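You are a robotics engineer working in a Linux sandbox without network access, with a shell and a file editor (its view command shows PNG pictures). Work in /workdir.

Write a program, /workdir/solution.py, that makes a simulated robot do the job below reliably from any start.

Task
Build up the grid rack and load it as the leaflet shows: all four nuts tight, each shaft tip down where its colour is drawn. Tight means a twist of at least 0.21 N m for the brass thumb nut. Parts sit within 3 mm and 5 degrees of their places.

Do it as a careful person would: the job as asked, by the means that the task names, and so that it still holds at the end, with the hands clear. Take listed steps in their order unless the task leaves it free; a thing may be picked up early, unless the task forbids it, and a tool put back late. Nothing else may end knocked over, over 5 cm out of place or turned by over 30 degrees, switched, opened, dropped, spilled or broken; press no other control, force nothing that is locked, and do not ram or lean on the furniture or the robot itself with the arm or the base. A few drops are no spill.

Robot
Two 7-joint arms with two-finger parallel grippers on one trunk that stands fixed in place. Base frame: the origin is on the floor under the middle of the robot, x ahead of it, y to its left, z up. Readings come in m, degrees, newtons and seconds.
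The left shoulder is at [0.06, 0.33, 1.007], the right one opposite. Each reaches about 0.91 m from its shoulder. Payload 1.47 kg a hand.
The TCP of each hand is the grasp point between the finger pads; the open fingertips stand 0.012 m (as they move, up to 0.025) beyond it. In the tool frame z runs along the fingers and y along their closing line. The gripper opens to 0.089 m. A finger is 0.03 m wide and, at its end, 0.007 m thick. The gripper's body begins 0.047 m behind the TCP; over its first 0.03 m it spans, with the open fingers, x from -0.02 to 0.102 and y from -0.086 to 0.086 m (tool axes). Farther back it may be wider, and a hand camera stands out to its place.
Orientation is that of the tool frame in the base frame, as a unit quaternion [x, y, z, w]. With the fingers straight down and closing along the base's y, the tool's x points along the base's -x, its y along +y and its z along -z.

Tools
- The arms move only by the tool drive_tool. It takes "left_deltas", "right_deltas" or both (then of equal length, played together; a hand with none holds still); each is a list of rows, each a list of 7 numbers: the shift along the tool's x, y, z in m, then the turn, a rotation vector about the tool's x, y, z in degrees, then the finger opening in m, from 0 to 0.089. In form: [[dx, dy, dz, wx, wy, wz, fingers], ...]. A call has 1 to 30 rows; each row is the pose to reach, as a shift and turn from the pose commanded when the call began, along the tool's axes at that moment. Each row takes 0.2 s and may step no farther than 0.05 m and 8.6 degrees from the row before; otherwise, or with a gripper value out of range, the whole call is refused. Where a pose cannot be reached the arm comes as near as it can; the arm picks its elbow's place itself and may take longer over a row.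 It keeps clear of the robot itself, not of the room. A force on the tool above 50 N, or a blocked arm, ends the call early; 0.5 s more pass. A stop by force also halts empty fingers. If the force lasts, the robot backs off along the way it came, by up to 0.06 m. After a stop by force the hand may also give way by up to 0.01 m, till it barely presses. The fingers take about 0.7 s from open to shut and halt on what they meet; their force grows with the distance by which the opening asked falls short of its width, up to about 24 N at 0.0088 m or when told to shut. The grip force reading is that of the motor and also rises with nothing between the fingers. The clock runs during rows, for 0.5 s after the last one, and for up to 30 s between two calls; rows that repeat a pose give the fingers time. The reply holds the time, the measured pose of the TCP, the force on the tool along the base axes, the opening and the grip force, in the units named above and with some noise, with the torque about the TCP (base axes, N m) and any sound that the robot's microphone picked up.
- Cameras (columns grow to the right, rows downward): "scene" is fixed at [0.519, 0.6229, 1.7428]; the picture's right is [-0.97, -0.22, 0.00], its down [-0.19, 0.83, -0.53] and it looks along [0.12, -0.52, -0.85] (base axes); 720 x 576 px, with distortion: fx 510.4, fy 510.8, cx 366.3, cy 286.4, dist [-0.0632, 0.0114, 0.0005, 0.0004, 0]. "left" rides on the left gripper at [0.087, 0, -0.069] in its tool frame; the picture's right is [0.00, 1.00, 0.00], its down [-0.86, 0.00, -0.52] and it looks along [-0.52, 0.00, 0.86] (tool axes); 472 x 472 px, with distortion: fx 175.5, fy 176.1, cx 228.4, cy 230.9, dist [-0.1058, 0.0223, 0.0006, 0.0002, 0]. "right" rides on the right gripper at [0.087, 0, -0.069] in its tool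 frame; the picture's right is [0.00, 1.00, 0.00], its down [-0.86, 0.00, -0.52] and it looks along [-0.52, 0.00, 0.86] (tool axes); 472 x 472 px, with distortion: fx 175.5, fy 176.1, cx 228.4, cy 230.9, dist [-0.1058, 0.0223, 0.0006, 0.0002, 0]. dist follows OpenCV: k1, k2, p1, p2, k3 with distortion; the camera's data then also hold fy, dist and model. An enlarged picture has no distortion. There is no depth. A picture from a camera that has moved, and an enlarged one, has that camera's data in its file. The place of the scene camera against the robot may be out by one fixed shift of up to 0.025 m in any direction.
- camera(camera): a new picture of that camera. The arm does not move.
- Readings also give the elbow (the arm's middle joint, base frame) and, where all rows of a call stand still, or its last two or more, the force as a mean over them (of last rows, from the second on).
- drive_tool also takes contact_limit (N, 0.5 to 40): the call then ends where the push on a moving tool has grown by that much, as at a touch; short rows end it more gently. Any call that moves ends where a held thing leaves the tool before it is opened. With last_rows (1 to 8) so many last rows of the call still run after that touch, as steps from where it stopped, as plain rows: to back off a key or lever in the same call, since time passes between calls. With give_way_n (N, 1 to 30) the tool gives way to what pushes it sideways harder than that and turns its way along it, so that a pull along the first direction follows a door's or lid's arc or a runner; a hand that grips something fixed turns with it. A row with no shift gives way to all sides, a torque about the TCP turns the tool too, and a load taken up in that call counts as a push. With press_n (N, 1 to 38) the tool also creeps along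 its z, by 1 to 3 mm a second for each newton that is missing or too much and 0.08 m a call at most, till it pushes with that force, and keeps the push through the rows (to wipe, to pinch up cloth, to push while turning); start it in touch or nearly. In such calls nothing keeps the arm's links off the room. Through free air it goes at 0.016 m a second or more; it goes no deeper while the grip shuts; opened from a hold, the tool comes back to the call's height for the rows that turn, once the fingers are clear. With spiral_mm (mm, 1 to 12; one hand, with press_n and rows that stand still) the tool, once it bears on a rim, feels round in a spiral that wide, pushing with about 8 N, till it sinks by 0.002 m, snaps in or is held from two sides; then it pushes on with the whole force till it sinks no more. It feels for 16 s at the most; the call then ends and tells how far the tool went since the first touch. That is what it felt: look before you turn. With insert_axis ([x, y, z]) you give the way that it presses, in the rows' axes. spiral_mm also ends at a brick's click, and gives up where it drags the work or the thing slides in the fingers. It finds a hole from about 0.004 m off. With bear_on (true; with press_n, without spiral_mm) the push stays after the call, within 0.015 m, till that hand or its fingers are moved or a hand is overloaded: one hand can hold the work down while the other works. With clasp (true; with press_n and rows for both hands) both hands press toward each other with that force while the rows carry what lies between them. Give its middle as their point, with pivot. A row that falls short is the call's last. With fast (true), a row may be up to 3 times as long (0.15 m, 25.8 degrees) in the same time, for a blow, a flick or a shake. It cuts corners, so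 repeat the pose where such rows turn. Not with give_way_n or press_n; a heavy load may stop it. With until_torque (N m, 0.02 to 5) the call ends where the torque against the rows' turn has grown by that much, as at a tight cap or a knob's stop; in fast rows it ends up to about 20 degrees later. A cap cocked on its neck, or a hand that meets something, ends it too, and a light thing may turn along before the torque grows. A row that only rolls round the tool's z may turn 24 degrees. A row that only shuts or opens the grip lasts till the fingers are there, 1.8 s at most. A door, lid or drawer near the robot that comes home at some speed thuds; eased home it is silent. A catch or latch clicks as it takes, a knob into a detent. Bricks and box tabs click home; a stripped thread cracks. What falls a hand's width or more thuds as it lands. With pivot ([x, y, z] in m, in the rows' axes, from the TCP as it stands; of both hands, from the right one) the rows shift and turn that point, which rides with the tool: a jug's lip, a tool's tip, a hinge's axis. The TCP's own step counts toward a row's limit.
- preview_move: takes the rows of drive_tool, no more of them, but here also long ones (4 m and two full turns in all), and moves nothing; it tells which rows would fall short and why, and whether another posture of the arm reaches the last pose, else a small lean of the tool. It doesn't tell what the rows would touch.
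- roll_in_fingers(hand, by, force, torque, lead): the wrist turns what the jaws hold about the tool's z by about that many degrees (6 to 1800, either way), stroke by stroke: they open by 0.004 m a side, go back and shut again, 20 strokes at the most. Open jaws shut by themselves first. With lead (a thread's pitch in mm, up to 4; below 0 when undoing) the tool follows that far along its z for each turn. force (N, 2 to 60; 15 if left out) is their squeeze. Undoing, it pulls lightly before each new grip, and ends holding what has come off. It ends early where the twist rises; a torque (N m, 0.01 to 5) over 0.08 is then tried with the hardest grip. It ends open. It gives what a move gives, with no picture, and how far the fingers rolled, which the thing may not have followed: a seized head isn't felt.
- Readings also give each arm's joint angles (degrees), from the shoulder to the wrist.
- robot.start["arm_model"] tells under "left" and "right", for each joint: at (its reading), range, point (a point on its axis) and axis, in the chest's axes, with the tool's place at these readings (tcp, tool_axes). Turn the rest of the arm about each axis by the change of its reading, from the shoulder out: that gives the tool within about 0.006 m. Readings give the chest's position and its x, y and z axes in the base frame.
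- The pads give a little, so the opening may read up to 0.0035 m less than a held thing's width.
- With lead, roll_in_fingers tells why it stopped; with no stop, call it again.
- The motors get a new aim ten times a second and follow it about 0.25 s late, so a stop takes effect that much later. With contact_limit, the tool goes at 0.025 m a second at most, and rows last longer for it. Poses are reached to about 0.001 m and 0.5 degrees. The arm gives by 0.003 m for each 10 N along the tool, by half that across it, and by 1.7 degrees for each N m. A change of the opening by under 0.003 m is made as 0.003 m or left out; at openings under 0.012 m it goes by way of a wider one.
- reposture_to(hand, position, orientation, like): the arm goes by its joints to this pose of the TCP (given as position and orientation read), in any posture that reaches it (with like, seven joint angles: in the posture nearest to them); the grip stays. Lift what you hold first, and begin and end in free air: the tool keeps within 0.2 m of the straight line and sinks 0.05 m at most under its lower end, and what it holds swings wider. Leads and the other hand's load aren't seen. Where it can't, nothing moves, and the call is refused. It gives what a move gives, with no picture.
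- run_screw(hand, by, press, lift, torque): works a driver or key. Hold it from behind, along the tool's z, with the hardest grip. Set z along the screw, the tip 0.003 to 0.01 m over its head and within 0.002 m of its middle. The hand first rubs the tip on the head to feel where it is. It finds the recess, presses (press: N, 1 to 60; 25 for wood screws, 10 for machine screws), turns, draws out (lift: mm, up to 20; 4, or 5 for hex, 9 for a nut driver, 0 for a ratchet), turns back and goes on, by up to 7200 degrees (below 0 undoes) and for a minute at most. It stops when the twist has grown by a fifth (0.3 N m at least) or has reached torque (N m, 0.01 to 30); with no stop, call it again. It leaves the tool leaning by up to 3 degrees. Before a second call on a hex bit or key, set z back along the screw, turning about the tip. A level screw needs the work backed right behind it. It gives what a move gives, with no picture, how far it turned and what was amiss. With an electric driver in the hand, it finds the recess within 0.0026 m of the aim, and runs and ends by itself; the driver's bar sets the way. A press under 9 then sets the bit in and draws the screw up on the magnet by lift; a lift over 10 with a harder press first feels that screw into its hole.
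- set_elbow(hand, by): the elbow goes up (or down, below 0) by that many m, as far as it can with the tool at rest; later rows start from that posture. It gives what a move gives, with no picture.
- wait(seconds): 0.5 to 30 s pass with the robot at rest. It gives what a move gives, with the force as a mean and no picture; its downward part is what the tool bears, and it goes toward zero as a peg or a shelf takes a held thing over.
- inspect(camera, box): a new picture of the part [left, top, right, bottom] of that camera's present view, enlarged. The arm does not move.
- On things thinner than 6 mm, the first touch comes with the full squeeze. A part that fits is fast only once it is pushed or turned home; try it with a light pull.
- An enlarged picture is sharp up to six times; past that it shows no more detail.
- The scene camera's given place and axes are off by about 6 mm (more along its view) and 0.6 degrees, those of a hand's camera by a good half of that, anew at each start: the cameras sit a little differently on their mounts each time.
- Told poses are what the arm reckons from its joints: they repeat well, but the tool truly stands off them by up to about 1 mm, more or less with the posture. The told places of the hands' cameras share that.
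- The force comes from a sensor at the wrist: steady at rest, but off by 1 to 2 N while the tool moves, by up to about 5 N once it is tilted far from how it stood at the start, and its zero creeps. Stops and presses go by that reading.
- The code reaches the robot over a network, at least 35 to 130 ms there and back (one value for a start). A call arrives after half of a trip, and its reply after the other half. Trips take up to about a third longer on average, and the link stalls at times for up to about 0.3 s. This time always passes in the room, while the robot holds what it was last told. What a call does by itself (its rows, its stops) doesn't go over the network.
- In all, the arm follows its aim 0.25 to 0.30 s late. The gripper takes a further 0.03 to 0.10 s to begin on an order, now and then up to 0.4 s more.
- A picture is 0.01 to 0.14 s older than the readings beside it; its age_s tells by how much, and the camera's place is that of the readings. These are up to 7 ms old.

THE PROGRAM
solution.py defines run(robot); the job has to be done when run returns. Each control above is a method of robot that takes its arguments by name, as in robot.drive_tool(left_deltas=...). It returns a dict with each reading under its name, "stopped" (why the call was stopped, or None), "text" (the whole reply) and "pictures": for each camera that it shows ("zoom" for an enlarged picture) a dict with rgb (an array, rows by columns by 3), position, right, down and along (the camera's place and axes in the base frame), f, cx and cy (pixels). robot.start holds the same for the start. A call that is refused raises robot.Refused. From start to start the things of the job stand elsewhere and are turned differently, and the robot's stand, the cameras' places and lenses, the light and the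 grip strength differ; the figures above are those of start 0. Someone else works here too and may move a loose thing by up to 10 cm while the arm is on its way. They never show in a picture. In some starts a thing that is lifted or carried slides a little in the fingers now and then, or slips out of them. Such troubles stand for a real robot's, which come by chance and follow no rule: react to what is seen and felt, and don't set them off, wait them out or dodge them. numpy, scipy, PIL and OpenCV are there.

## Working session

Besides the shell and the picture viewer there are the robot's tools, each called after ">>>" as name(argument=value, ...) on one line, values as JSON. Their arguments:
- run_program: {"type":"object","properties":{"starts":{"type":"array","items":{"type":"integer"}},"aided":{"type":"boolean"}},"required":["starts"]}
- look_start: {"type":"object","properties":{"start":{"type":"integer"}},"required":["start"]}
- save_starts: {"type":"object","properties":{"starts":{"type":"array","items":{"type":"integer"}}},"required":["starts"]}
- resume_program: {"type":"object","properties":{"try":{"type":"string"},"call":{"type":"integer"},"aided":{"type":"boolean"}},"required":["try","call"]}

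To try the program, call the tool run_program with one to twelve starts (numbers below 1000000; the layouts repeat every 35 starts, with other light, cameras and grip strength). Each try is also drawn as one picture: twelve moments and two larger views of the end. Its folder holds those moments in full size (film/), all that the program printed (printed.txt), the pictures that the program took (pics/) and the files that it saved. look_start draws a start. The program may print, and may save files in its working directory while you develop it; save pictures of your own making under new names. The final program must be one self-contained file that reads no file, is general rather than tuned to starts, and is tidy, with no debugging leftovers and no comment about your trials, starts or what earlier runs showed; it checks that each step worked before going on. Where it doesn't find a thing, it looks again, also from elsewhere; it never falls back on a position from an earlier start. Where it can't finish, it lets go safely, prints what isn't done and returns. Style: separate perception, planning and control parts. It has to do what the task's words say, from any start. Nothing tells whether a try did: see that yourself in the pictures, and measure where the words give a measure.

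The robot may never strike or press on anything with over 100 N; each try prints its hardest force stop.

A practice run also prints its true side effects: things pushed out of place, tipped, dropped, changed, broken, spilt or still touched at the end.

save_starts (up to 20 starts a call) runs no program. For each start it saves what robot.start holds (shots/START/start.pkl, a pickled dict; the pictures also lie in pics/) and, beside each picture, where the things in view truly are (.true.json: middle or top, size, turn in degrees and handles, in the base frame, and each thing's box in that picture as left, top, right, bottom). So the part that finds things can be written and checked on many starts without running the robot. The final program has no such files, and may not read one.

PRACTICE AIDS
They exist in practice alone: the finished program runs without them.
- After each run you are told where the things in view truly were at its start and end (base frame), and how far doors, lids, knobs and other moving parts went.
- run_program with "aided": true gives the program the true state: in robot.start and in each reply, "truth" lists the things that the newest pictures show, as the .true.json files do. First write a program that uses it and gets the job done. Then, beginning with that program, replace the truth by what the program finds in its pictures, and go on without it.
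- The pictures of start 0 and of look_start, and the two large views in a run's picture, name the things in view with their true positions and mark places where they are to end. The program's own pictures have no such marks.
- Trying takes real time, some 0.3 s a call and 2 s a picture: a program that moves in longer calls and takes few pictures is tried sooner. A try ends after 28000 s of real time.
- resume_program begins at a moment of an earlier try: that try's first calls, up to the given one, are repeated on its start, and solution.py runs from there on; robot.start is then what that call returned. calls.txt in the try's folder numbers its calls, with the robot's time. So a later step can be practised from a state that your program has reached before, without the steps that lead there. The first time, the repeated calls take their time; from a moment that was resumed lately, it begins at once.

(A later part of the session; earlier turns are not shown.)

```bash
cd /workdir; sed -n 1,400p src/c_plan.py
```

```text
# ---------------------------------------------------------------------------
# Planning
# ---------------------------------------------------------------------------
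def tool_axes(yaw, tilt):
    """The tool with its camera on top and its closing line level, leaning from
    straight down by tilt so that it points toward the heading yaw."""
    return rotation(UP, yaw) @ rotation([0, 1, 0], -tilt) @ np.diag([1.0, -1.0, -1.0])


def tool_at(point, yaw, tilt, in_tool=(0.0, 0.0, 0.0)):
    """The tool pose that brings a point of the tool frame to the given point."""
    axes = tool_axes(yaw, tilt)
    return Pose(np.asarray(point, float) - axes @ np.asarray(in_tool, float), axes)


def fingertip(opening):
    """How far the fingertips stand beyond the TCP; they swing on links."""
    return np.sqrt(0.055 ** 2 - (opening / 2 - 0.009) ** 2) - 0.030


def finger_spheres(opening):
    tip, half = fingertip(opening), opening / 2
    pads = [(x, half + 0.0035, tip - back, 0.004) for x in (-0.0115, 0.0, 0.0115) for back in (0.0035, 0.013, 0.024, 0.035)]
    backs = [(0.0, half + 0.007, tip - back, 0.008) for back in (0.02, 0.032)]
    return np.vstack([np.array(pads + backs) * [1, side, 1, 1] for side in (-1, 1)])


def hand_spheres(opening):
    """The hand without its fingers as rows of x, y, z and radius in the tool frame."""
    tip, half = fingertip(opening), opening / 2
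    middle = [(0.090, 0, -0.073, 0.022), (0.060, 0, -0.095, 0.012), (-0.046, 0, -0.094, 0.022), (-0.046, 0, -0.115, 0.022),
              (0, 0, -0.069, 0.023), (0, 0, -0.165, 0.042), (0, 0, -0.205, 0.044), (0, 0, -0.245, 0.046),
              (0, -0.044, -0.172, 0.011)]
    links = [(0, half + 0.011, tip - 0.047, 0.013), (0, half + 0.025, tip - 0.062, 0.013),
             (0, 0.0495 + 0.65 * half, -0.041 - 0.72 * half, 0.011)]
    housing = [(x, y, -0.059, 0.012) for x in (-0.011, 0.011) for y in (0.02, 0.04)]
    housing += [(0, 0.028, -0.082, 0.027), (0, 0.022, -0.104, 0.033), (0, 0.012, -0.130, 0.040)]
    return np.vstack([middle, *(np.array(links + housing) * [1, side, 1, 1] for side in (-1, 1))])


def pad_corners(opening, outward=FINGER_THICKNESS):
    return np.array([(x * FINGER_HALF_WIDTH, y * (opening / 2 + outward), fingertip(opening))
                     for x in (-1, 1) for y in (-1, 1)])


def part_spheres(part):
    """Spheres all over a part."""
    if part.kind == PLATE:
        return np.array([[*at(part.pose, x * PLATE_HALF[0], y * PLATE_HALF[1]), 0.012]
                         for x in np.linspace(-0.9, 0.9, 9) for y in np.linspace(-0.93, 0.93, 13)])
    if part.kind == NUT:
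        return np.array([[*point, NUT_HEIGHT / 2] for point in placed(part.pose, ring(0.0075, z=-0.0065, count=6))])
    return np.array([[*at(part.pose, 0, 0, -depth), radius] for top, bottom, radius in part.kind.stretches
                     for depth in np.linspace(top + 0.8 * radius, bottom - 0.8 * radius, int((bottom - top) / radius / 1.2))])


# A box has three half sizes; a cylinder has a radius and half its length.
Solid = namedtuple("Solid", "frame half")


def slab(frame, half, bottom, top):
    return Solid(Pose(at(frame, 0, 0, (bottom + top) / 2), frame.R), np.array([*half, (top - bottom) / 2]))


def part_solids(part):
    if part.kind == PLATE:
        return [slab(part.pose, PLATE_HALF, -PLATE_THICKNESS, 0.0)]
    return [slab(part.pose, [radius], -bottom, -top) for top, bottom, radius in part.kind.stretches]


def depth_outside(points, solid):
    local = (points - solid.frame.p) @ solid.frame.R
    if len(solid.half) == 2:
        local = np.stack([np.hypot(local[..., 0], local[..., 1]), local[..., 2]], -1)
    out = np.abs(local) - solid.half
    beyond = np.maximum(out, 0)
    return np.sqrt(np.einsum("...i,...i", beyond, beyond)) + np.minimum(out.max(-1), 0)


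def clearance(centres, radii, solids, enough=0.06):
    """The least gap between spheres (the last axis but one) and the solids, where that is less than enough."""
    points = centres.reshape(-1, 3)
    radii = np.broadcast_to(radii, centres.shape[:-1]).ravel()
    gap = np.full(len(points), enough)
    for solid in solids:
        extent = np.abs(solid.frame.R) @ solid.half[[0, -2, -1]]
        near = np.nonzero(points[:, 2] - radii < solid.frame.p[2] + extent[2] + enough)[0]
        near = near[np.abs(points[near, 1] - solid.frame.p[1]) - radii[near] < extent[1] + enough]
        gap[near] = np.minimum(gap[near], depth_outside(points[near], solid) - radii[near])
    return gap.reshape(centres.shape[:-1]).min(-1)


def gaps(many, spheres, solids, enough=0.06):
    """The clearance of spheres that ride on the tool, for each of many poses."""
    return clearance(many.p[:, None] + spheres[:, :3] @ many.R.transpose(0, 2, 1), spheres[:, 3], solids, enough)


class ArmModel:
    """Kinematics of one arm; every method works on many postures at once."""

    def __init__(self, start, side):
        self.side, model = side, start["arm_model"][side]
        chest, axes = np.array(start["chest position"]), np.array(start["chest axes"])
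        self.zero = np.array(model["at"])
        self.low, self.high = np.array(model["range"]).T
        self.points = chest + np.array(model["point"]) @ axes
        self.axes = np.array([unit(axis) for axis in model["axis"]]) @ axes
        self.tcp = chest + np.array(model["tcp"]) @ axes
        self.tool = Rotation.from_matrix((np.array(model["tool_axes"]) @ axes).T).as_matrix()
        self.cross = np.array([np.cross(np.eye(3), axis) for axis in self.axes])
        self.shoulder = self.points[0]
        self.stretch = (np.linalg.norm(self.points[3] - self.shoulder)
                        + np.linalg.norm(self.points[4] - self.points[3]))
        wrist = self.tool.T @ (self.tcp - self.points[4])
        self.wrist_back, self.wrist_aside = wrist[2], np.hypot(wrist[0], wrist[1])

    def bearing(self, point):
        return heading(point - self.shoulder)

    def spare_reach(self, pose):
        """How much farther the arm could stretch with the tool at this pose."""
        forward = pose.R[..., 2]
        back = pose.p - forward * self.wrist_back - self.shoulder
        ahead = (back * forward).sum(-1)
        aside = np.linalg.norm(np.cross(back, forward), axis=-1)
        return self.stretch - np.hypot(ahead, aside - self.wrist_aside)

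    def forward(self, joints):
        """TCP, tool axes, and a point and an axis for each joint."""
        change = np.radians(joints - self.zero)[:, :, None, None]
        turns = np.eye(3) + np.sin(change) * self.cross + (1 - np.cos(change)) * (self.cross @ self.cross)
        turn, shift = np.tile(np.eye(3), (len(joints), 1, 1)), np.zeros((len(joints), 3))
        points, axes = [], []
        for k in range(7):
            points.append(turn @ self.points[k] + shift)
            axes.append(turn @ self.axes[k])
            turn = turn @ turns[:, k]
            shift = points[-1] - turn @ self.points[k]
        return turn @ self.tcp + shift, turn @ self.tool, np.stack(points, 1), np.stack(axes, 1)

    @staticmethod
    def jacobian(tcp, points, axes):
        return np.concatenate([np.cross(axes, tcp[:, None] - points), 0.2 * axes], 2)

    def solve(self, pose, joints, rounds):
        """Least joint motion toward a pose, as the arm itself moves; also gives the miss."""
        for k in range(rounds + 1):
            tcp, tool, points, axes = self.forward(joints)
            turn = Rotation.from_matrix(pose.R @ tool.transpose(0, 2, 1)).as_rotvec()
            error = np.hstack([pose.p - tcp, 0.2 * turn])
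            miss = np.linalg.norm(error, axis=1)
            if k == rounds or miss.max() < 2e-4:
                break
            jacobian = self.jacobian(tcp, points, axes)
            normal = jacobian.transpose(0, 2, 1) @ jacobian
            normal += (2e-5 + 0.1 * miss ** 2)[:, None, None] * np.eye(6)
            step = np.degrees(jacobian @ np.linalg.solve(normal, error[:, :, None]))[:, :, 0]
            step /= np.maximum(1, np.abs(step).max(1, keepdims=True) / 15)
            joints = np.clip(joints + step, self.low + 3, self.high - 3)
        return joints, miss

    def postures(self, pose):
        """Many postures, with the elbow roughly on top, that reach a pose."""
        swing = self.zero[0] + self.axes[0, 2] * wrapped(
            self.bearing(pose.p) - heading(np.cross(self.axes[1], UP)))
        middle = np.array([wrapped(swing), 20, 0, 100, 0, 10, 0])
        spread = np.array([60, 40, 70, 40, 70, 70, 70])
        seeds = middle + spread * np.random.default_rng(0).uniform(-1, 1, (64, 7))
        joints, miss = self.solve(pose, np.vstack([middle, seeds]), 40)
        return joints[miss < 5e-4]

    def follow(self, joints, poses):
        """The postures along a way (poses by postures by 7) and the worst miss of each."""
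        track, worst = [joints], np.zeros(len(joints))
        for pose in poses:
            joints, miss = self.solve(pose, joints, 4)
            track.append(joints)
            worst = np.maximum(worst, miss)
        return np.array(track), worst

    def agility(self, joints):
        """How freely the tool can move in its worst direction; zero where the arm is singular."""
        tcp, _, points, axes = self.forward(joints)
        return np.linalg.svd(self.jacobian(tcp, points, axes), compute_uv=False)[:, -1]

    def link_spheres(self, joints):
        """Centres and radii of spheres along the upper arm, the forearm and the wrist."""
        tcp, tool, points, _ = self.forward(joints)
        elbow, wrist = points[:, 3], points[:, 4]
        centres = [elbow + (wrist - elbow) * t for t in (0, 0.25, 0.5, 0.75, 1)]
        centres += [(elbow + self.shoulder) / 2, (wrist + tcp - tool[:, :, 2] * self.wrist_back) / 2]
        return np.stack(centres, 1), np.array([0.07, 0.06, 0.055, 0.052, 0.052, 0.07, 0.05])

    def all_spheres(self, joints, hand):
        """The links' spheres together with spheres that ride on the tool."""
        tcp, tool, _, _ = self.forward(joints)
        centres, radii = self.link_spheres(joints)
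        riding = tcp[:, None] + hand[:, :3] @ tool.transpose(0, 2, 1)
        return np.concatenate([centres, riding], 1), np.concatenate([radii, hand[:, 3]])

    def strain(self, joints, poses, solids):
        """How ill each posture suits the way through the poses; infinite if not at all."""
        way = along(poses, 0.025, 6.0)
        track, miss = self.follow(joints, way)
        margin = np.minimum(track - self.low, self.high - track)
        cost = (np.maximum(0, 45 - margin.min(0)) ** 2).sum(1) / 400
        cost += np.maximum(0, 45 - track[:, :, 3].min(0)) ** 2 / 200
        twist = np.abs(track[:, :, [2, 4]]).max(0)
        cost += ((twist / [60, 70]) ** 2 + (twist / 80) ** 4).sum(1)
        agility = self.agility(track.reshape(-1, 7)).reshape(track.shape[:2]).min(0)
        cost += (np.maximum(0, 0.035 - agility) / 0.015) ** 2
        if way:
            steps = np.linalg.norm(np.diff(track, axis=0), axis=2)
            cost += steps.mean(0) / 10 + steps.max(0) ** 2 / 400
        centres, radii = self.link_spheres(track.reshape(-1, 7))
        gap = clearance(centres, radii, solids).reshape(track.shape[:2]).min(0)
        elbow = centres[:, 0].reshape(*track.shape[:2], 3) - self.shoulder
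        wrist = centres[:, 4].reshape(*track.shape[:2], 3) - self.shoulder
        aside = np.cross(UP, wrist)
        swing = np.abs((elbow * aside).sum(2)) / np.linalg.norm(aside, axis=2)
        cost += (swing.max(0) / 0.16) ** 2 + np.maximum(0, 0.05 - gap) ** 2 / 0.0003
        cost += np.maximum(0, 0.03 - elbow[:, :, 2].min(0)) * 30
        return np.where((miss < 0.0015) & (gap > 0.005), cost, np.inf)

    def best_posture(self, poses, solids, now):
        """The posture in which to begin the way through the poses, and its strain."""
        joints = self.postures(poses[0])
        if not len(joints):
            return None, np.inf
        cost = self.strain(joints, poses, solids)
        best = np.argmin(cost + np.abs(joints - now).max(1) / 150)
        return joints[best], cost[best]


class Bench:
    """Where the things are."""

    def __init__(self, rack):
        self.rack = rack
        self.fixtures = {}
        self.plate_stand = None
        self.loose, self.built, self.lost = [], [], []

    @property
    def table(self):
        return self.rack.p[2] - TABLE_DEPTH

    def at(self, x, y, z):
        return at(self.rack, x, y, z)

    def obstacles(self, but=None):
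        """All that stands on the table, but for one part."""
        solids = [slab(self.rack, PLATE_HALF, -TABLE_DEPTH, 0), slab(self.rack, (0.075, 0.148), -TABLE_DEPTH, -0.01)]
        solids += [slab(upright(self.at(*corner, 0), 0), [STUD_RADIUS], 0, STUD_HEIGHT) for corner in CORNERS]
        solids += [solid for fixture in self.fixtures.values() for solid in fixture]
        return solids + [solid for part in self.loose + self.built if part is not but for solid in part_solids(part)]

    def solids(self, but=None):
        return [slab(self.rack, (1.0, 1.0), -0.2, -TABLE_DEPTH), *self.obstacles(but)]

    def without(self, part):
        bench = copy.copy(self)
        bench.loose = [other for other in self.loose if other is not part]
        return bench

    def finished(self):
        """The bench as it will be once the grid plate is on the rack."""
        bench = copy.copy(self)
        bench.loose = [part for part in self.loose if part.kind not in (SPACER, PLATE)]
        bench.fixtures = {**self.fixtures, "rack": [slab(self.rack, PLATE_HALF, 0, DECK_HEIGHT)]}
        return bench

    def enter(self, parts):
        """Takes newly seen parts for loose ones."""
        self.loose = apart(self.built + parts + self.loose)[len(self.built):]

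    def enter_holders(self):
        """Notes the pegs, the stand and the tray in which the parts are laid out."""
        solids = self.fixtures["holders"] = []

        def block(point, yaw, half, height):
            solids.append(slab(upright(np.append(point[:2], self.table), yaw), half, 0, height))

        for part in self.loose:
            if part.kind == SPACER:
                block(part.middle, heading(self.rack.R[:, 0]), (0.018, 0.033), SPACER_STAND_HEIGHT)
                block(part.middle, 0, [STUD_RADIUS], 0.038)
            elif part.kind == PLATE:
                self.plate_stand = upright(part.pose.p, wrapped(heading(part.pose.R[:, 0]), 180))
                for y, half in ((-0.04, (0.08, 0.006)), (0.04, (0.08, 0.006)), (0.0, (0.006, 0.04))):
                    block(at(part.pose, 0, y), heading(part.pose.R[:, 0]), half, PLATE_STAND_HEIGHT)
            elif part.kind != NUT:
                for depth, half, height in ((0.004, 0.004, 0.028), (0.1665, 0.0065, 0.045), (0.087, 0.087, 0.003)):
                    block(at(part.pose, 0, 0, -depth), heading(part.pose.R[:, 2]), (half, 0.029), height)

    def explains(self, sighting, kind):
        """Whether the leaflet, or a known part that looks alike, lies on a line of sight."""
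        alike = [part for part in self.loose + self.built
                 if part.kind == kind or (kind == SPACER and part.kind.colour in SHAFTS)]
        if clearance(sighting.line, 0.0, [solid for part in alike for solid in part_solids(part)]) < -0.001:
            return True
        return clearance(sighting.line, 0.0, self.fixtures.get("leaflet", [])) < 0.0


def within_reach(model, pose):
    """A pose drawn toward the shoulder as far as the arm is too short."""
    for _ in range(20):
        if model.spare_reach(pose) < 0.012:
            pose = shifted(pose, -0.01 * level(model.bearing(pose.p)))
    return pose


def rising(model, pose, height):
    """A way from a pose up to a height, as straight as the arm's reach allows."""
    rises = np.linspace(0, height - pose.p[2], int(max(0.0, height - pose.p[2]) / 0.035 + 1.9))[1:]
    return [pose] + [within_reach(model, shifted(pose, UP * rise)) for rise in rises]


def viewpoint(model, target, swing, slant, distance, bench):
    """A free tool pose whose camera sees the target from about this far, slanting from straight down."""
    yaw = model.bearing(target) + swing
    lens = target + rotation(level(yaw - 90), slant) @ UP * distance
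    for tilt in range(int(15 + slant), 66, 5):
        pose = tool_at(lens, yaw, tilt, CAMERA_IN_TOOL)
        if model.spare_reach(pose) > 0.03:
            break
    spheres = np.vstack([finger_spheres(FULL_OPENING), hand_spheres(FULL_OPENING)])
    poses = stacked([within_reach(model, shifted(pose, UP * rise)) for rise in np.arange(0, 0.25, 0.03)])
    return among(poses, np.minimum(gaps(poses, spheres, bench.solids()), 0.03).argmax())


def clear_route(model, joints, start, goal, spheres, bench):
    """The lowest way from start to goal that keeps the arm and its load well clear."""
    solids = bench.solids()
    ends = stacked([start, goal])
    narrow = gaps(ends, spheres, solids) - 0.002
    for height in np.arange(min(ends.p[:, 2]), bench.table + 0.45, 0.03):
        up, down = rising(model, start, height), rising(model, goal, height)[::-1]
        across = stacked(between(up[-1], down[0], 0.01, 3.0))
        away = np.linalg.norm(across.p[:, None] - ends.p, axis=2)
        if (gaps(across, spheres, solids) >= np.minimum(0.02, (narrow + away / 5).min(1))).all():
            track, _ = model.follow(joints[None], along(up + down, 0.04, 8.0))
            links = clearance(*model.link_spheres(track[:, 0]), solids)
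            if links.min() > min(0.015, links[0] - 0.005, links[-1] - 0.005):
                break
    return up + down


ROUTE_STEP = 0.015
ROUTE_MARGIN = 0.012


def lowest_heights(spots, axes, spheres, bench):
    """How far down the tool can come over each spot on the table."""
    solids = bench.solids()
    heights, steps = np.full(len(spots), bench.table + 0.45), np.full(len(spots), 0.02)
    going = np.arange(len(spots))
    while len(going):
        trial = heights[going] - steps[going]
        spare = gaps(Pose(np.column_stack([spots[going], trial]), axes[going]), spheres, solids) - ROUTE_MARGIN
        going = going[spare > -0.002]
        heights[going], steps[going] = trial[spare > -0.002], np.maximum(spare[spare > -0.002], 0.005)
    return heights


def low_route(model, start, goal, spheres, bench):
    """The way for an upright load that keeps it low over the table and far from the table's edge."""
    ends = np.array([start.p[:2], goal.p[:2]])
    lines = [np.arange(low, high, ROUTE_STEP) for low, high in zip(ends.min(0) - (0.04, 0.1), ends.max(0) + (0.12, 0.1))]
    spots = np.vstack([ends, np.stack(np.meshgrid(*lines), -1).reshape(-1, 2)])
    away = np.linalg.norm(spots[:, None] - ends, axis=2)
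    turn = Rotation.from_matrix(start.R.T @ goal.R).as_rotvec()
    axes = start.R @ Rotation.from_rotvec(np.outer(away[:, 0] / (away.sum(1) + 1e-9), turn)).as_matrix()
    heights = lowest_heights(spots, axes, spheres, bench)
    heights[:2] = np.maximum(heights[:2], (start.p[2], goal.p[2]))
    poses = Pose(np.column_stack([spots, heights]), axes)
    inward = (poses.p - bench.rack.p) @ bench.rack.R[:, 0] - TABLE_FRONT
    risk = (0.02 + heights - heights.min()) * (1 + 8 * np.exp(-inward / 0.06))
    risk[model.spare_reach(poses) < 0.012] *= 100
    a, b = cKDTree(spots).query_pairs(1.5 * ROUTE_STEP, output_type="ndarray").T
    lengths = np.linalg.norm(spots[a] - spots[b], axis=1) + np.abs(heights[a] - heights[b]) + 1e-6
    _, onward = dijkstra(csr_matrix((lengths * (risk[a] + risk[b]), (a, b)), (len(spots),) * 2),
                         directed=False, indices=1, return_predecessors=True)
    path = [0]
    while path[-1] != 1:
        path.append(onward[path[-1]])
    raised = maximum_filter1d(heights[path], 3)
    return [start, *(Pose(np.append(spots[k], height), axes[k]) for k, height in zip(path, raised)), goal]


def withdrawn(pose, distance):
    """A pose, or many, drawn back along the fingers."""
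    return Pose(pose.p - pose.R[..., 2] * distance, pose.R)


def standing(held, point, yaw):
    """The tool pose, heading yaw, that stands a held part upright with its top at a point."""
    axes = rotation(UP, yaw - 90 - heading(held.R[1])) @ held.R.T
    return Pose(point - axes @ held.p, axes)
```

```bash
cd /workdir; sed -n 400,680p src/c_plan.py
```

```text
def room(model, many, opening, bench):
    """How freely the hand stands at each of many poses; its pads may come close to the table."""
    fingers = gaps(many, finger_spheres(opening), bench.obstacles(), 0.015)
    body = gaps(many, hand_spheres(opening), bench.solids(), 0.015)
    return np.minimum(np.minimum(fingers, body), model.spare_reach(many) - 0.002)


def ease(model, many):
    """How readily the arm swings to each of many poses and turns the closing line there, up to zero."""
    natural = np.cross(many.p - model.shoulder, UP)
    natural /= np.linalg.norm(natural, axis=1, keepdims=True)
    turn = np.arccos(np.clip((many.R[:, :, 1] * natural).sum(1), -1, 1))
    return -np.degrees(turn + np.abs(np.arcsin(natural[:, 0]))) / 25


# Ways to hold a round part: tool poses in its frame with their merits, its width and the opening to come with.
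Holds = namedtuple("Holds", "poses merits width opening")
# A way to take a part; held is the part's frame in the tool's.
Grip = namedtuple("Grip", "side pose approach held width opening space merit")
Drag = namedtuple("Drag", "side pose opening shift merit")
LEAST_SPACE = 0.0025
ROLLS = np.array([rotation(UP, roll) for roll in range(0, 360, 10)])


def holds(kind, width, opening, rows):
    """Holds from rows of a depth on the part's axis, the tool's tilt to it, the tool's point there and a merit."""
    poses = stacked([tool_at(-UP * depth, 0, tilt, point) for depth, tilt, point, _ in rows])
    free = gaps(poses, hand_spheres(width), part_solids(Part(kind, upright([0, 0, 0], 0)))) > 0.002
    return Holds(among(poses, free), np.array([row[3] for row in rows])[free], width, opening)


NUT_OPENING = 0.037
NUT_PAD_HEIGHT = 0.003


def nut_pads(tilt):
    """The point of the tool frame that stands on a nut's axis, level with the pads' lowest corner."""
    inward = FINGER_HALF_WIDTH * np.clip(1 - tilt / 35, 0.1, 1)
    slope = np.radians(tilt)
    return np.array([inward * np.cos(slope) - FINGER_HALF_WIDTH, 0.0, inward * np.sin(slope) + fingertip(2 * NUT_RADIUS)])


SPACER_OPENING = 0.045
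HEAD_OPENING = 0.056
PAD_ENDS = [(x, 0.0, 0.0185) for x in (-0.008, 0.0, 0.008)]
# At this tilt the hand's camera looks straight down a spacer's bore.
SPACER_HOLDS = holds(SPACER, 2 * SPACER_RADIUS, SPACER_OPENING, [(0.014, 51.6, (0, 0, 0), 0.0)])
NUT_HOLDS = holds(NUT, 2 * NUT_RADIUS, NUT_OPENING,
                  [(NUT_HEIGHT - NUT_PAD_HEIGHT, tilt, nut_pads(tilt), -abs(tilt - 45) / 12) for tilt in range(10, 66, 5)])
HEAD_HOLDS = holds(SHAFTS["red"], 2 * HEAD_RADIUS, HEAD_OPENING, [(0.014, tilt, (0, 0, 0), -tilt / 5) for tilt in (50, 55, 60)])
BODY_HOLDS = holds(SHAFTS["red"], 2 * BODY_RADIUS, 0.048,
                   [(0.074, tilt, (0, 0, z), (90 - tilt) / 6 - z * 200) for tilt in range(90, 125, 5) for z in (-0.002, 0.006, 0.013)])
ANY_SPACER_HOLDS = holds(SPACER, 2 * SPACER_RADIUS, 0.036,
                         [(depth, tilt, point, -depth * 30) for depth in (0.016, 0.035, 0.053)
                          for tilt in (-90, -75, -60, -45, 45, 60, 70, 80, 90, 105) for point in PAD_ENDS])
ANY_NUT_HOLDS = holds(NUT, 2 * NUT_RADIUS, NUT_OPENING,
                      [(NUT_DISC / 2, tilt, point, -abs(point[0]) * 50) for tilt in range(-180, 180, 10) for point in PAD_ENDS])
ANY_SHAFT_HOLDS = holds(SHAFTS["red"], 2 * BODY_RADIUS, 0.048,
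                        [(0.074, tilt, (0, 0, z), -z * 200) for tilt in (-90, -75, -60, -45, 90, 105, 120, 135) for z in (0.006, 0.013)])


def grips(model, part, choice, bench, each=3):
    """Ways for one arm to take a round part by these holds, a few of each, best first."""
    bench = bench.without(part)
    hold = np.tile(np.arange(len(choice.merits)), len(ROLLS))
    poses = compose(part.pose, Pose((choice.poses.p @ ROLLS.transpose(0, 2, 1)).reshape(-1, 3),
                                    (ROLLS[:, None] @ choice.poses.R).reshape(-1, 3, 3)))
    merit = choice.merits[hold] + ease(model, poses)
    lowest = poses.p[:, 2] + (poses.R[:, 2] @ pad_corners(choice.opening).T).min(1)
    able = np.nonzero((lowest > bench.table + 0.0015) & (poses.R[:, 2, 2] < 0.1) & (np.abs(poses.R[:, 2, 1]) < 0.7))[0]
    able = able[np.argsort(-np.minimum(room(model, among(poses, able), choice.opening, bench), 0.012) * 1000 - merit[able])]
    able = np.array([k for index in np.unique(hold[able]) for k in able[hold[able] == index][:each]], int)
    poses, merit = among(poses, able), merit[able]
    upward = UP - poses.R[:, :, 1] * poses.R[:, 2:, 1]
    found = []
    for back, rise in ((0.0, 0.045), (0.04, 0.025)):
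        shift = upward * rise - poses.R[:, :, 2] * back
        space = np.min([room(model, shifted(poses, shift * share), choice.opening, bench) for share in (0, 0.3, 0.6, 1)], axis=0)
        for k in range(len(able)):
            pose = among(poses, k)
            found.append(Grip(model.side, pose, shifted(pose, shift[k]), compose(inverse(pose), part.pose), choice.width,
                              choice.opening, space[k], min(space[k], 0.012) * 1000 + merit[k] - back * 10))
    return sorted(found, key=lambda grip: -grip.merit)


def free_grips(models, part, choice, bench, each=3):
    """The grips of these arms that have room, best first."""
    found = [grip for model in models for grip in grips(model, part, choice, bench, each) if grip.space > LEAST_SPACE]
    return sorted(found, key=lambda grip: -grip.merit)


def nut_space(models, nut, bench):
    """How much room the roomiest grip on a nut leaves."""
    return max((grip.space for model in models for grip in grips(model, nut, NUT_HOLDS, bench, 1)), default=-1.0)


def rests(part):
    """Leans at which a part may be set down to advantage, with their merits."""
    if part.kind == NUT:
        return [(lean, -abs(lean) / 8) for lean in range(-100, 101, 10) if abs(lean) <= max(0, part.lean - 40)]
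    return [(0, 0.0), (-90, -12.0), (90, -12.0)] if part.kind == SPACER else [(-90, 0.0), (90, 0.0)]


def set_down(model, part, held, opening, bench):
    """The best tool pose at which to set a held part down in front of the rack, and its merit."""
    bench = bench.without(part)
    bench.fixtures = bench.finished().fixtures if part.kind == NUT else bench.fixtures
    tilt = np.degrees(np.arctan2(held.R[0, 2], -held.R[2, 2]))
    riding = Part(part.kind, held)
    rims = np.vstack([placed(held, ring(radius, z=-depth, count=12)) for *depths, radius in part.kind.stretches for depth in depths])
    spots = np.array([bench.at(-0.145, y, -TABLE_DEPTH) for y in np.linspace(-0.16, 0.16, 11)])
    best = None, -np.inf
    for lean, merit in rests(part):
        if not -30 <= wrapped(tilt + lean) <= 90:
            continue
        swings = range(-90, 91, 30) if abs(lean) < 90 or part.kind == NUT else (-90, 90)
        axes = np.array([tool_axes(heading(bench.rack.R[:, 0]) + swing, tilt + lean) for swing in swings])
        rest, pads = ((axes[0, 2] @ points.T).min() for points in (rims, pad_corners(opening)))
        for hover in max(0.0, rest - pads + 0.0015) + np.array([0.0, 0.004]):
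            places = spots[:, None] - axes @ riding.middle * [1, 1, 0] + UP * (hover - rest)
            poses = Pose(places.reshape(-1, 3), np.tile(axes, (len(spots), 1, 1)))
            space = np.minimum(room(model, poses, opening, bench), gaps(poses, part_spheres(riding), bench.obstacles()) - 0.015)
            merits = merit + np.minimum(space, 0.012) * 1000 + ease(model, poses) - hover * 500
            merits -= np.linalg.norm(poses.p - part.middle, axis=1) * 5 + np.where(space > LEAST_SPACE, 0, np.inf)
            if merits.max() > best[1]:
                best = among(poses, merits.argmax()), merits.max()
    return best


def transfers(models, part, bench):
    """Pairs of a grip on a part and a pose at which to set it down where it is better to take, best first."""
    if part.kind == NUT:
        options = [(part, NUT_HOLDS if part.lean < 15 else ANY_NUT_HOLDS)]
    elif part.kind == SPACER:
        options = [(part, ANY_SPACER_HOLDS), (part.reversed(), ANY_SPACER_HOLDS)]
    else:
        options = [(part, ANY_SHAFT_HOLDS)]
    found, bench = [], bench.without(part)
    for (end, choice), model in itertools.product(options, models):
        for grip in free_grips([model], end, choice, bench, 1)[:40]:
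            down, merit = set_down(model, end, grip.held, grip.opening, bench)
            if down is not None:
                found.append((grip.merit + merit, grip, down))
    return [(grip, down) for _, grip, down in sorted(found, key=lambda entry: -entry[0])]


DRAG_AXES = np.array([tool_axes(swing, tilt) @ rotation(UP, roll) for swing in range(-90, 91, 10)
                      for tilt in range(25, 66, 5) for roll in (-30, -15, -3, 3, 15, 30)])
DRAG_SINK = 0.003


def nut_drags(models, nut, bench):
    """Ways to hook the corner of one fingertip into a nut's bore and drag it to more room, best first."""
    bench = bench.without(nut)
    bore = nut.middle + UP * NUT_HEIGHT / 2
    shifts = [level(yaw) * length for yaw in range(0, 360, 20) for length in (0.02, 0.04, 0.07, 0.11)]
    shifts = [shift for shift in shifts
              if clearance(nut.middle + np.outer(np.linspace(0.4, 1, 7), shift), NUT_RADIUS, bench.obstacles()) > 0.003
              and (nut.middle + shift - bench.rack.p) @ bench.rack.R[:, 0] > TABLE_FRONT + 0.04]

    @functools.lru_cache(maxsize=None)
    def space_after(*shift):
        return nut_space(models, Part(NUT, upright(bore + shift, 0.0)), bench)

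    before, drags = space_after(0.0, 0.0, 0.0), []
    for model, opening in itertools.product(models, (0.02, 0.05, 0.085)):
        axes = rotation(UP, model.bearing(bore)) @ DRAG_AXES
        hooks = pad_corners(opening, FINGER_THICKNESS / 2) @ axes.transpose(0, 2, 1)
        poses = Pose(bore - hooks[np.arange(len(hooks)), hooks[:, :, 2].argmin(1)], axes)
        space = np.min([room(model, shifted(poses, UP * rise), opening, bench) for rise in (-DRAG_SINK, 0.03)], axis=0)
        poses = among(poses, [k for k in np.argsort(-space)[:40] if space[k] > LEAST_SPACE])
        for shift in shifts if len(poses.p) else []:
            way = [shift * share - UP * DRAG_SINK for share in np.linspace(0, 1, 7)] + [UP * 0.03, shift + UP * 0.03]
            space = np.min([room(model, shifted(poses, step), opening, bench) for step in way], axis=0)
            after = space_after(*shift) if space.max() > LEAST_SPACE else before
            if after > before + 0.002:
                merit = min(space.max(), 0.01) + min(after, 0.01) - 0.02 * np.linalg.norm(shift)
                drags.append(Drag(model.side, among(poses, space.argmax()), opening, shift, merit))
    return sorted(drags, key=lambda drag: -drag.merit)


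def turning_axes(model, foot, bench):
    """Heading, tilt and half stroke with which an arm best turns a nut with its pads at this point; or None."""
    yaw = model.bearing(foot)
    for half, tilt in ((65, 0), (55, 10), (50, 20), (45, 30), (35, 30), (35, 40), (30, 48)):
        stroke = [tool_at(foot, yaw + swing, tilt, nut_pads(tilt)) for swing in np.linspace(-half, half, 7)]
        way = [shifted(stroke[3], UP * 0.03), *stroke]
        if (model.spare_reach(stacked(way)).min() > 0.015
                and gaps(stacked(way), hand_spheres(NUT_OPENING), bench.solids()).min() > 0.005
                and model.best_posture(way, bench.solids(), model.zero)[1] < 30):
            return yaw, tilt, half
    return None


PLATE_OPENING = 0.0756
PLATE_WIDTH = 0.050


def plate_hold(lean, tilt, depth):
    """The tool's pose in the plate's frame, with one finger this deep in each of the middle holes."""
    axes = rotation([0, 1, 0], -lean) @ tool_axes(-90, tilt)
    return Pose(axes[:, 2] * (-depth - (pad_corners(PLATE_WIDTH) @ axes[2]).min()) / axes[2, 2], axes)


def plate_over_studs(rack, pitch):
    return Pose(at(rack, 0, 0, STUD_HEIGHT + 0.008 + pitch * 0.0013), rack.R @ rotation([0, 1, 0], -pitch))


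def plate_grip(model, plate, hold, bench):
    """The grip on the grid plate by a hold, with the room that it leaves under the holes."""
    frame = plate.pose if plate.pose.R[:, 0] @ level(45) > 0 else Pose(plate.pose.p, plate.pose.R @ rotation(UP, 180))
    pose = compose(frame, hold)
    way = stacked([pose, withdrawn(pose, 0.04)])
    space = min(room(model, way, opening, bench.without(plate)).min() for opening in (PLATE_OPENING, PLATE_WIDTH))
    if (placed(pose, pad_corners(PLATE_WIDTH))[:, 2] < bench.table - 0.001).any():
        space = -1.0
    return Grip(model.side, pose, among(way, 1), inverse(hold), PLATE_WIDTH, PLATE_OPENING, space, 0.0)


def fitting_grip(model, plate, bench):
    """The deep grip on the grid plate that leans forward as far as it takes to get over the studs; or None."""
    for depth in (0.023, 0.019):
        options = [plate_hold(lean, 15 - lean / 2, depth) for lean in range(21)]
        hold = next((hold for lean, hold in enumerate(options) if model.spare_reach(
            compose(plate_over_studs(bench.rack, np.clip(lean - 5, 0, 4)), hold)) > 0.008), options[-1])
        grip = plate_grip(model, plate, hold, bench)
        if grip.space > LEAST_SPACE:
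            return grip
    return None


def shifting_grips(model, plate, bench):
    """Any grips with which to bring the grid plate back onto its stand, those by the middle holes first."""
    options = itertools.product(sorted({y for _, y in CELLS}, key=abs), (0.016, 0.011, 0.007, 0.003), (0, 15, -15, 30, -30))
    found = [plate_grip(model, plate, shifted(plate_hold(0, tilt, depth), [0, y, 0]), bench)
             for y, depth, tilt in options if depth > 0.0005 * abs(tilt)]
    return [grip for grip in found if grip.space > 0.001]


def plate_pitch(model, held, rack):
    """How far the held grid plate has to be pitched for the arm to get it over the studs."""
    return next((pitch for pitch in range(4) if model.spare_reach(compose(plate_over_studs(rack, pitch), inverse(held))) > 0.008), 4)


def head_hold(model, seat):
    """A shaft's frame in the tool's, for the steepest hold on its head with which the arm gets it over a seat."""
    options = [inverse(among(HEAD_HOLDS.poses, k)) for k in range(len(HEAD_HOLDS.merits))]
    return next((held for held in options
                 if model.spare_reach(standing(held, seat + UP * 0.16, model.bearing(seat))) > 0.02), options[-1])


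HANDOVER_ANGLE = 125


def handover(giver, taker, held, wanted, bench):
    """The giver's pose at which a shaft changes hands: low, and far from the table's edge.

    held and wanted are the shaft's frame in the giver's and in the taker's tool frame."""
    solids = bench.solids()
    spheres = np.vstack([hand_spheres(0.06), part_spheres(Part(SHAFTS["red"], held))])
    for height, x, y, yaw in itertools.product(np.arange(0.225, 0.4, 0.02), (0.0, -0.04, -0.08, -0.12), (-0.2, -0.1, 0.0), (75, 90)):
        cap = bench.at(x, y, height)
        given, taken = standing(held, cap, yaw), standing(wanted, cap, yaw - HANDOVER_ANGLE)
        if giver.spare_reach(given) > 0.02 and taker.spare_reach(shifted(taken, UP * 0.08)) > 0.015:
            way = [given, withdrawn(given, 0.12)]
            if gaps(stacked(way), spheres, solids).min() > 0.015 and giver.best_posture(way, solids, giver.zero)[1] < 15:
                return given
    raise Failure("there is no room to pass a shaft from hand to hand")


def search_pattern(yaw, step, rings):
    """Level shifts by which to feel for a hole: rings round the aim, each beginning along the heading yaw."""
    shifts = [np.zeros(3)]
    for k in range(1, rings + 1):
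        shifts += [level(yaw + turn) * step * k for turn in sorted(np.arange(0, 360, 60 / k), key=lambda turn: abs(wrapped(turn, 180)))]
    return shifts
```

```bash
cd /workdir; cat src/d_control.py
```

```text
# ---------------------------------------------------------------------------
# Control
# ---------------------------------------------------------------------------
class Link:
    """The robot together with its newest readings."""

    def __init__(self, robot):
        self.robot = robot
        self.readings = dict(robot.start)

    def call(self, control, **arguments):
        try:
            reply = getattr(self.robot, control)(**arguments)
        except self.robot.Refused as refusal:
            raise Failure(f"{control} was refused: {refusal}") from refusal
        self.readings.update(reply)
        return reply


class Hand:
    """One arm with its gripper. held is the part in its fingers, in the tool frame."""

    def __init__(self, link, side, bench):
        self.link, self.side, self.bench = link, side, bench
        self.model = ArmModel(link.robot.start, side)
        self.aim, self.grip = self.pose, FULL_OPENING
        self.held = None

    def reading(self, name):
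        return np.array(self.link.readings[f"{self.side}_{name}"], float)

    @property
    def pose(self):
        return Pose(self.reading("position"), Rotation.from_quat(self.reading("orientation")).as_matrix())

    @property
    def joints(self):
        return self.reading("joint angles")

    @property
    def opening(self):
        return float(self.reading("opening"))

    @property
    def load(self):
        """The held part in the base frame."""
        return Part(self.held.kind, compose(self.pose, self.held.pose))

    def spheres(self, opening=0.0):
        opening = max(opening, self.opening)
        spheres = [finger_spheres(opening), hand_spheres(opening)]
        return np.vstack(spheres + [part_spheres(self.held)] if self.held else spheres)

    def hold(self, kind, pose):
        """Notes where the part in the fingers is now."""
        self.held = Part(kind, compose(inverse(self.pose), pose))

    def part_from_load(self):
        """From now on the load has to be seen again before it counts as anywhere."""
        self.bench.lost.append(self.load)
        self.held = None

    def drive(self, steps, **options):
        """Plays (pose, opening) steps, 30 a call. Gives the reason of an early end, or None."""
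        for first in range(0, len(steps), 30):
            poses, openings = zip(*steps[first:first + 30])
            rows = []
            for pose, opening in zip(poses, openings):
                local = compose(inverse(self.aim), pose)
                rows.append([*local.p.tolist(), *Rotation.from_matrix(local.R).as_rotvec(degrees=True).tolist(), opening])
            stopped = self.link.call("drive_tool", **{f"{self.side}_deltas": rows}, **options)["stopped"]
            self.grip = openings[-1]
            self.aim = nearest_on([self.aim, *poses], self.pose) if stopped else poses[-1]
            if self.held and (self.opening < 0.006 or "left the tool" in (stopped or "")):
                self.aim = self.pose
                self.part_from_load()
                raise Failure(f"the {self.bench.lost[-1].kind.name} slipped out of the fingers")
            if stopped:
                return stopped
        return None

    def move(self, *poses, step=0.035, angle=7.0, opening=None, rest=0, **options):
        """Goes through the poses in straight lines, and stays at the last for some rows."""
        opening = self.grip if opening is None else opening
        way = along([self.aim, *poses], step, angle) + [poses[-1]] * rest
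        return self.drive([(pose, opening) for pose in way], **options)

    def float_to(self, *poses, **options):
        """A move that ends at rest in free air, where the measured pose is the one to count on from."""
        stopped = self.move(*poses, rest=3, **options)
        self.aim = self.pose
        return stopped

    def glide(self, *poses, **options):
        """A move through free air, which has to arrive."""
        stopped = self.float_to(*poses, **options)
        for _ in range(2):
            if not stopped and np.linalg.norm(self.pose.p - poses[-1].p) > 0.003:
                stopped = self.float_to(poses[-1], step=0.012)
        if stopped or np.linalg.norm(self.pose.p - poses[-1].p) > 0.006:
            raise Failure(f"the {self.side} hand did not get where it was sent ({stopped or 'out of reach'})")

    def settle(self, pose, within=0.0006):
        """Goes to a pose nearby and takes out what is left of the miss."""
        for _ in range(3):
            if np.linalg.norm(self.pose.p - pose.p) < within and angle_between(self.pose.R, pose.R) < 0.4:
                break
            self.float_to(pose, step=0.012)

    def fingers(self, opening):
        self.drive([(self.aim, opening)])

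    def feel_to(self, goal, limit=5.0, step=0.004):
        """Goes toward a pose till it touches something; gives the distance that was left."""
        self.move(goal, step=step, contact_limit=limit)
        return np.linalg.norm(self.pose.p - goal.p)

    def feel_in(self, above, shifts, depth, slack, limit):
        """Lowers the load from a pose, with one shift after another, till it goes in; gives that pose."""
        for shift in shifts:
            start = shifted(above, shift)
            self.settle(start)
            if self.feel_to(shifted(start, -UP * depth), limit, 0.002) < slack:
                return start
            self.float_to(start, step=0.005)
        raise Failure(f"the {self.held.kind.name} did not go in")

    def wipe(self, shift, force):
        """Goes along a level shift while it presses down."""
        down = (-UP @ self.aim.R).tolist()
        self.drive([(self.aim, self.grip)] * 4 + [(pose, self.grip) for pose in between(self.aim, shifted(self.aim, shift), 0.005, 5.0)],
                   press_n=force, insert_axis=down)
        self.aim = self.pose

    def shut_on(self, width):
        """Shuts the fingers; whether they met a part of this width."""
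        self.fingers(0.0)
        return width - 0.006 < self.opening < width + 0.003

    def let_go(self, opening, clear):
        """Opens the fingers and moves them away by the shift clear."""
        self.part_from_load()
        self.fingers(opening)
        self.float_to(within_reach(self.model, shifted(self.pose, clear)), step=0.015)

    def reposture(self, pose, joints):
        """Swings the arm by its joints into a posture; False if that way is not free."""
        swing = np.linspace(self.joints, joints, 20)
        if clearance(*self.model.all_spheres(swing, self.spheres()), self.bench.solids()).min() < 0.02:
            return False
        try:
            self.link.call("reposture_to", hand=self.side, position=pose.p.tolist(),
                           orientation=Rotation.from_matrix(pose.R).as_quat().tolist(), like=joints.tolist())
        except Failure:
            return False
        self.aim = self.pose
        return True

    def travel(self, way, opening=None):
        """Goes round all obstacles to the first pose of a way, in a posture that suits the whole way."""
        model, bench, spheres = self.model, self.bench, self.spheres(opening or 0.0)
        pace = {"step": 0.02, "angle": 5.0} if self.held else {}
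        route = clear_route(model, self.joints, self.pose, way[0], spheres, bench)
        strain = model.strain(self.joints[None], route + way[1:], bench.solids())[0]
        if strain > (80 if self.held else 5):
            gate = rising(model, way[0], bench.table + 0.34)[-1]
            joints, eased = model.best_posture([gate, *way], bench.solids(), self.joints)
            if eased < strain - 2:
                self.float_to(*rising(model, self.pose, gate.p[2]), **pace)
                if not self.reposture(gate, joints):
                    self.float_to(*clear_route(model, self.joints, self.pose, gate, spheres, bench), **pace)
                    self.reposture(gate, joints)
                route = clear_route(model, self.joints, self.pose, way[0], spheres, bench)
        if opening is not None and len(route) > 2 and route[1].p[2] > route[0].p[2]:
            self.move(route.pop(1), **pace)
        self.glide(*route[1:], opening=opening, **pace)

    def carry(self, *way):
        """Brings the load to the first pose of a way, low over the table where it stays upright and the arm allows that."""
        load = self.held.pose.R[:, 2]
        if self.held.kind != PLATE and (self.pose.R @ load) @ (way[0].R @ load) > 0.9:
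            route = low_route(self.model, self.pose, way[0], self.spheres(), self.bench)
            if self.model.strain(self.joints[None], [*route, *way[1:]], self.bench.solids())[0] < 80:
                return self.glide(*route[1:], step=0.016, angle=5.0)
        return self.travel(list(way))


class Eye:
    """A camera, on a hand or fixed in the room."""

    def __init__(self, link, name, hands):
        self.link, self.name, self.hands = link, name, hands
        self.mount, self.cast = np.zeros(6), 1.0
        self.first = link.robot.start["pictures"][name]
        self.place = compose(inverse(self.carrier()), View(self.first).told)

    def carrier(self):
        return self.hands[self.name].pose if self.name in self.hands else upright([0, 0, 0], 0)

    def blockers(self):
        """Spheres of both arms, but for those of this camera's own housing."""
        parts = [hand.model.link_spheres(hand.joints[None]) for hand in self.hands.values()]
        spheres = [np.column_stack([centres[0], radii]) for centres, radii in parts]
        for hand in self.hands.values():
            own = np.vstack([finger_spheres(hand.opening), hand_spheres(hand.opening)])
            spheres.append(np.column_stack([placed(hand.pose, own), own[:, 3]]))
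        spheres = np.vstack(spheres)
        lens = compose(self.carrier(), self.place).p
        return spheres[np.linalg.norm(spheres[:, :3] - lens, axis=1) > spheres[:, 3] + 0.005]

    def view(self):
        picture = self.link.call("camera", camera=self.name)["pictures"][self.name]
        return View(picture, self.mount, self.cast, self.blockers())

    def zoom(self, centre, radius):
        """An enlarged picture of a ball of this radius."""
        whole = View(self.first)
        whole.pose = nudged(compose(self.carrier(), self.place), self.mount)
        outline = ring(radius, count=12)[:, :3] @ whole.pose.R.T + centre
        pixels = np.clip(whole.project(outline), 0, whole.size)
        side = np.clip(np.ptp(pixels, axis=0).max(), whole.size.min() / 8, whole.size.min())
        corner = np.clip((pixels.min(0) + pixels.max(0) - side) / 2, 0, whole.size - side)
        box = [int(value) for value in (*corner, *(corner + side))]
        picture = self.link.call("inspect", camera=self.name, box=box)["pictures"]["zoom"]
        return View(picture, self.mount, self.cast, self.blockers())
```

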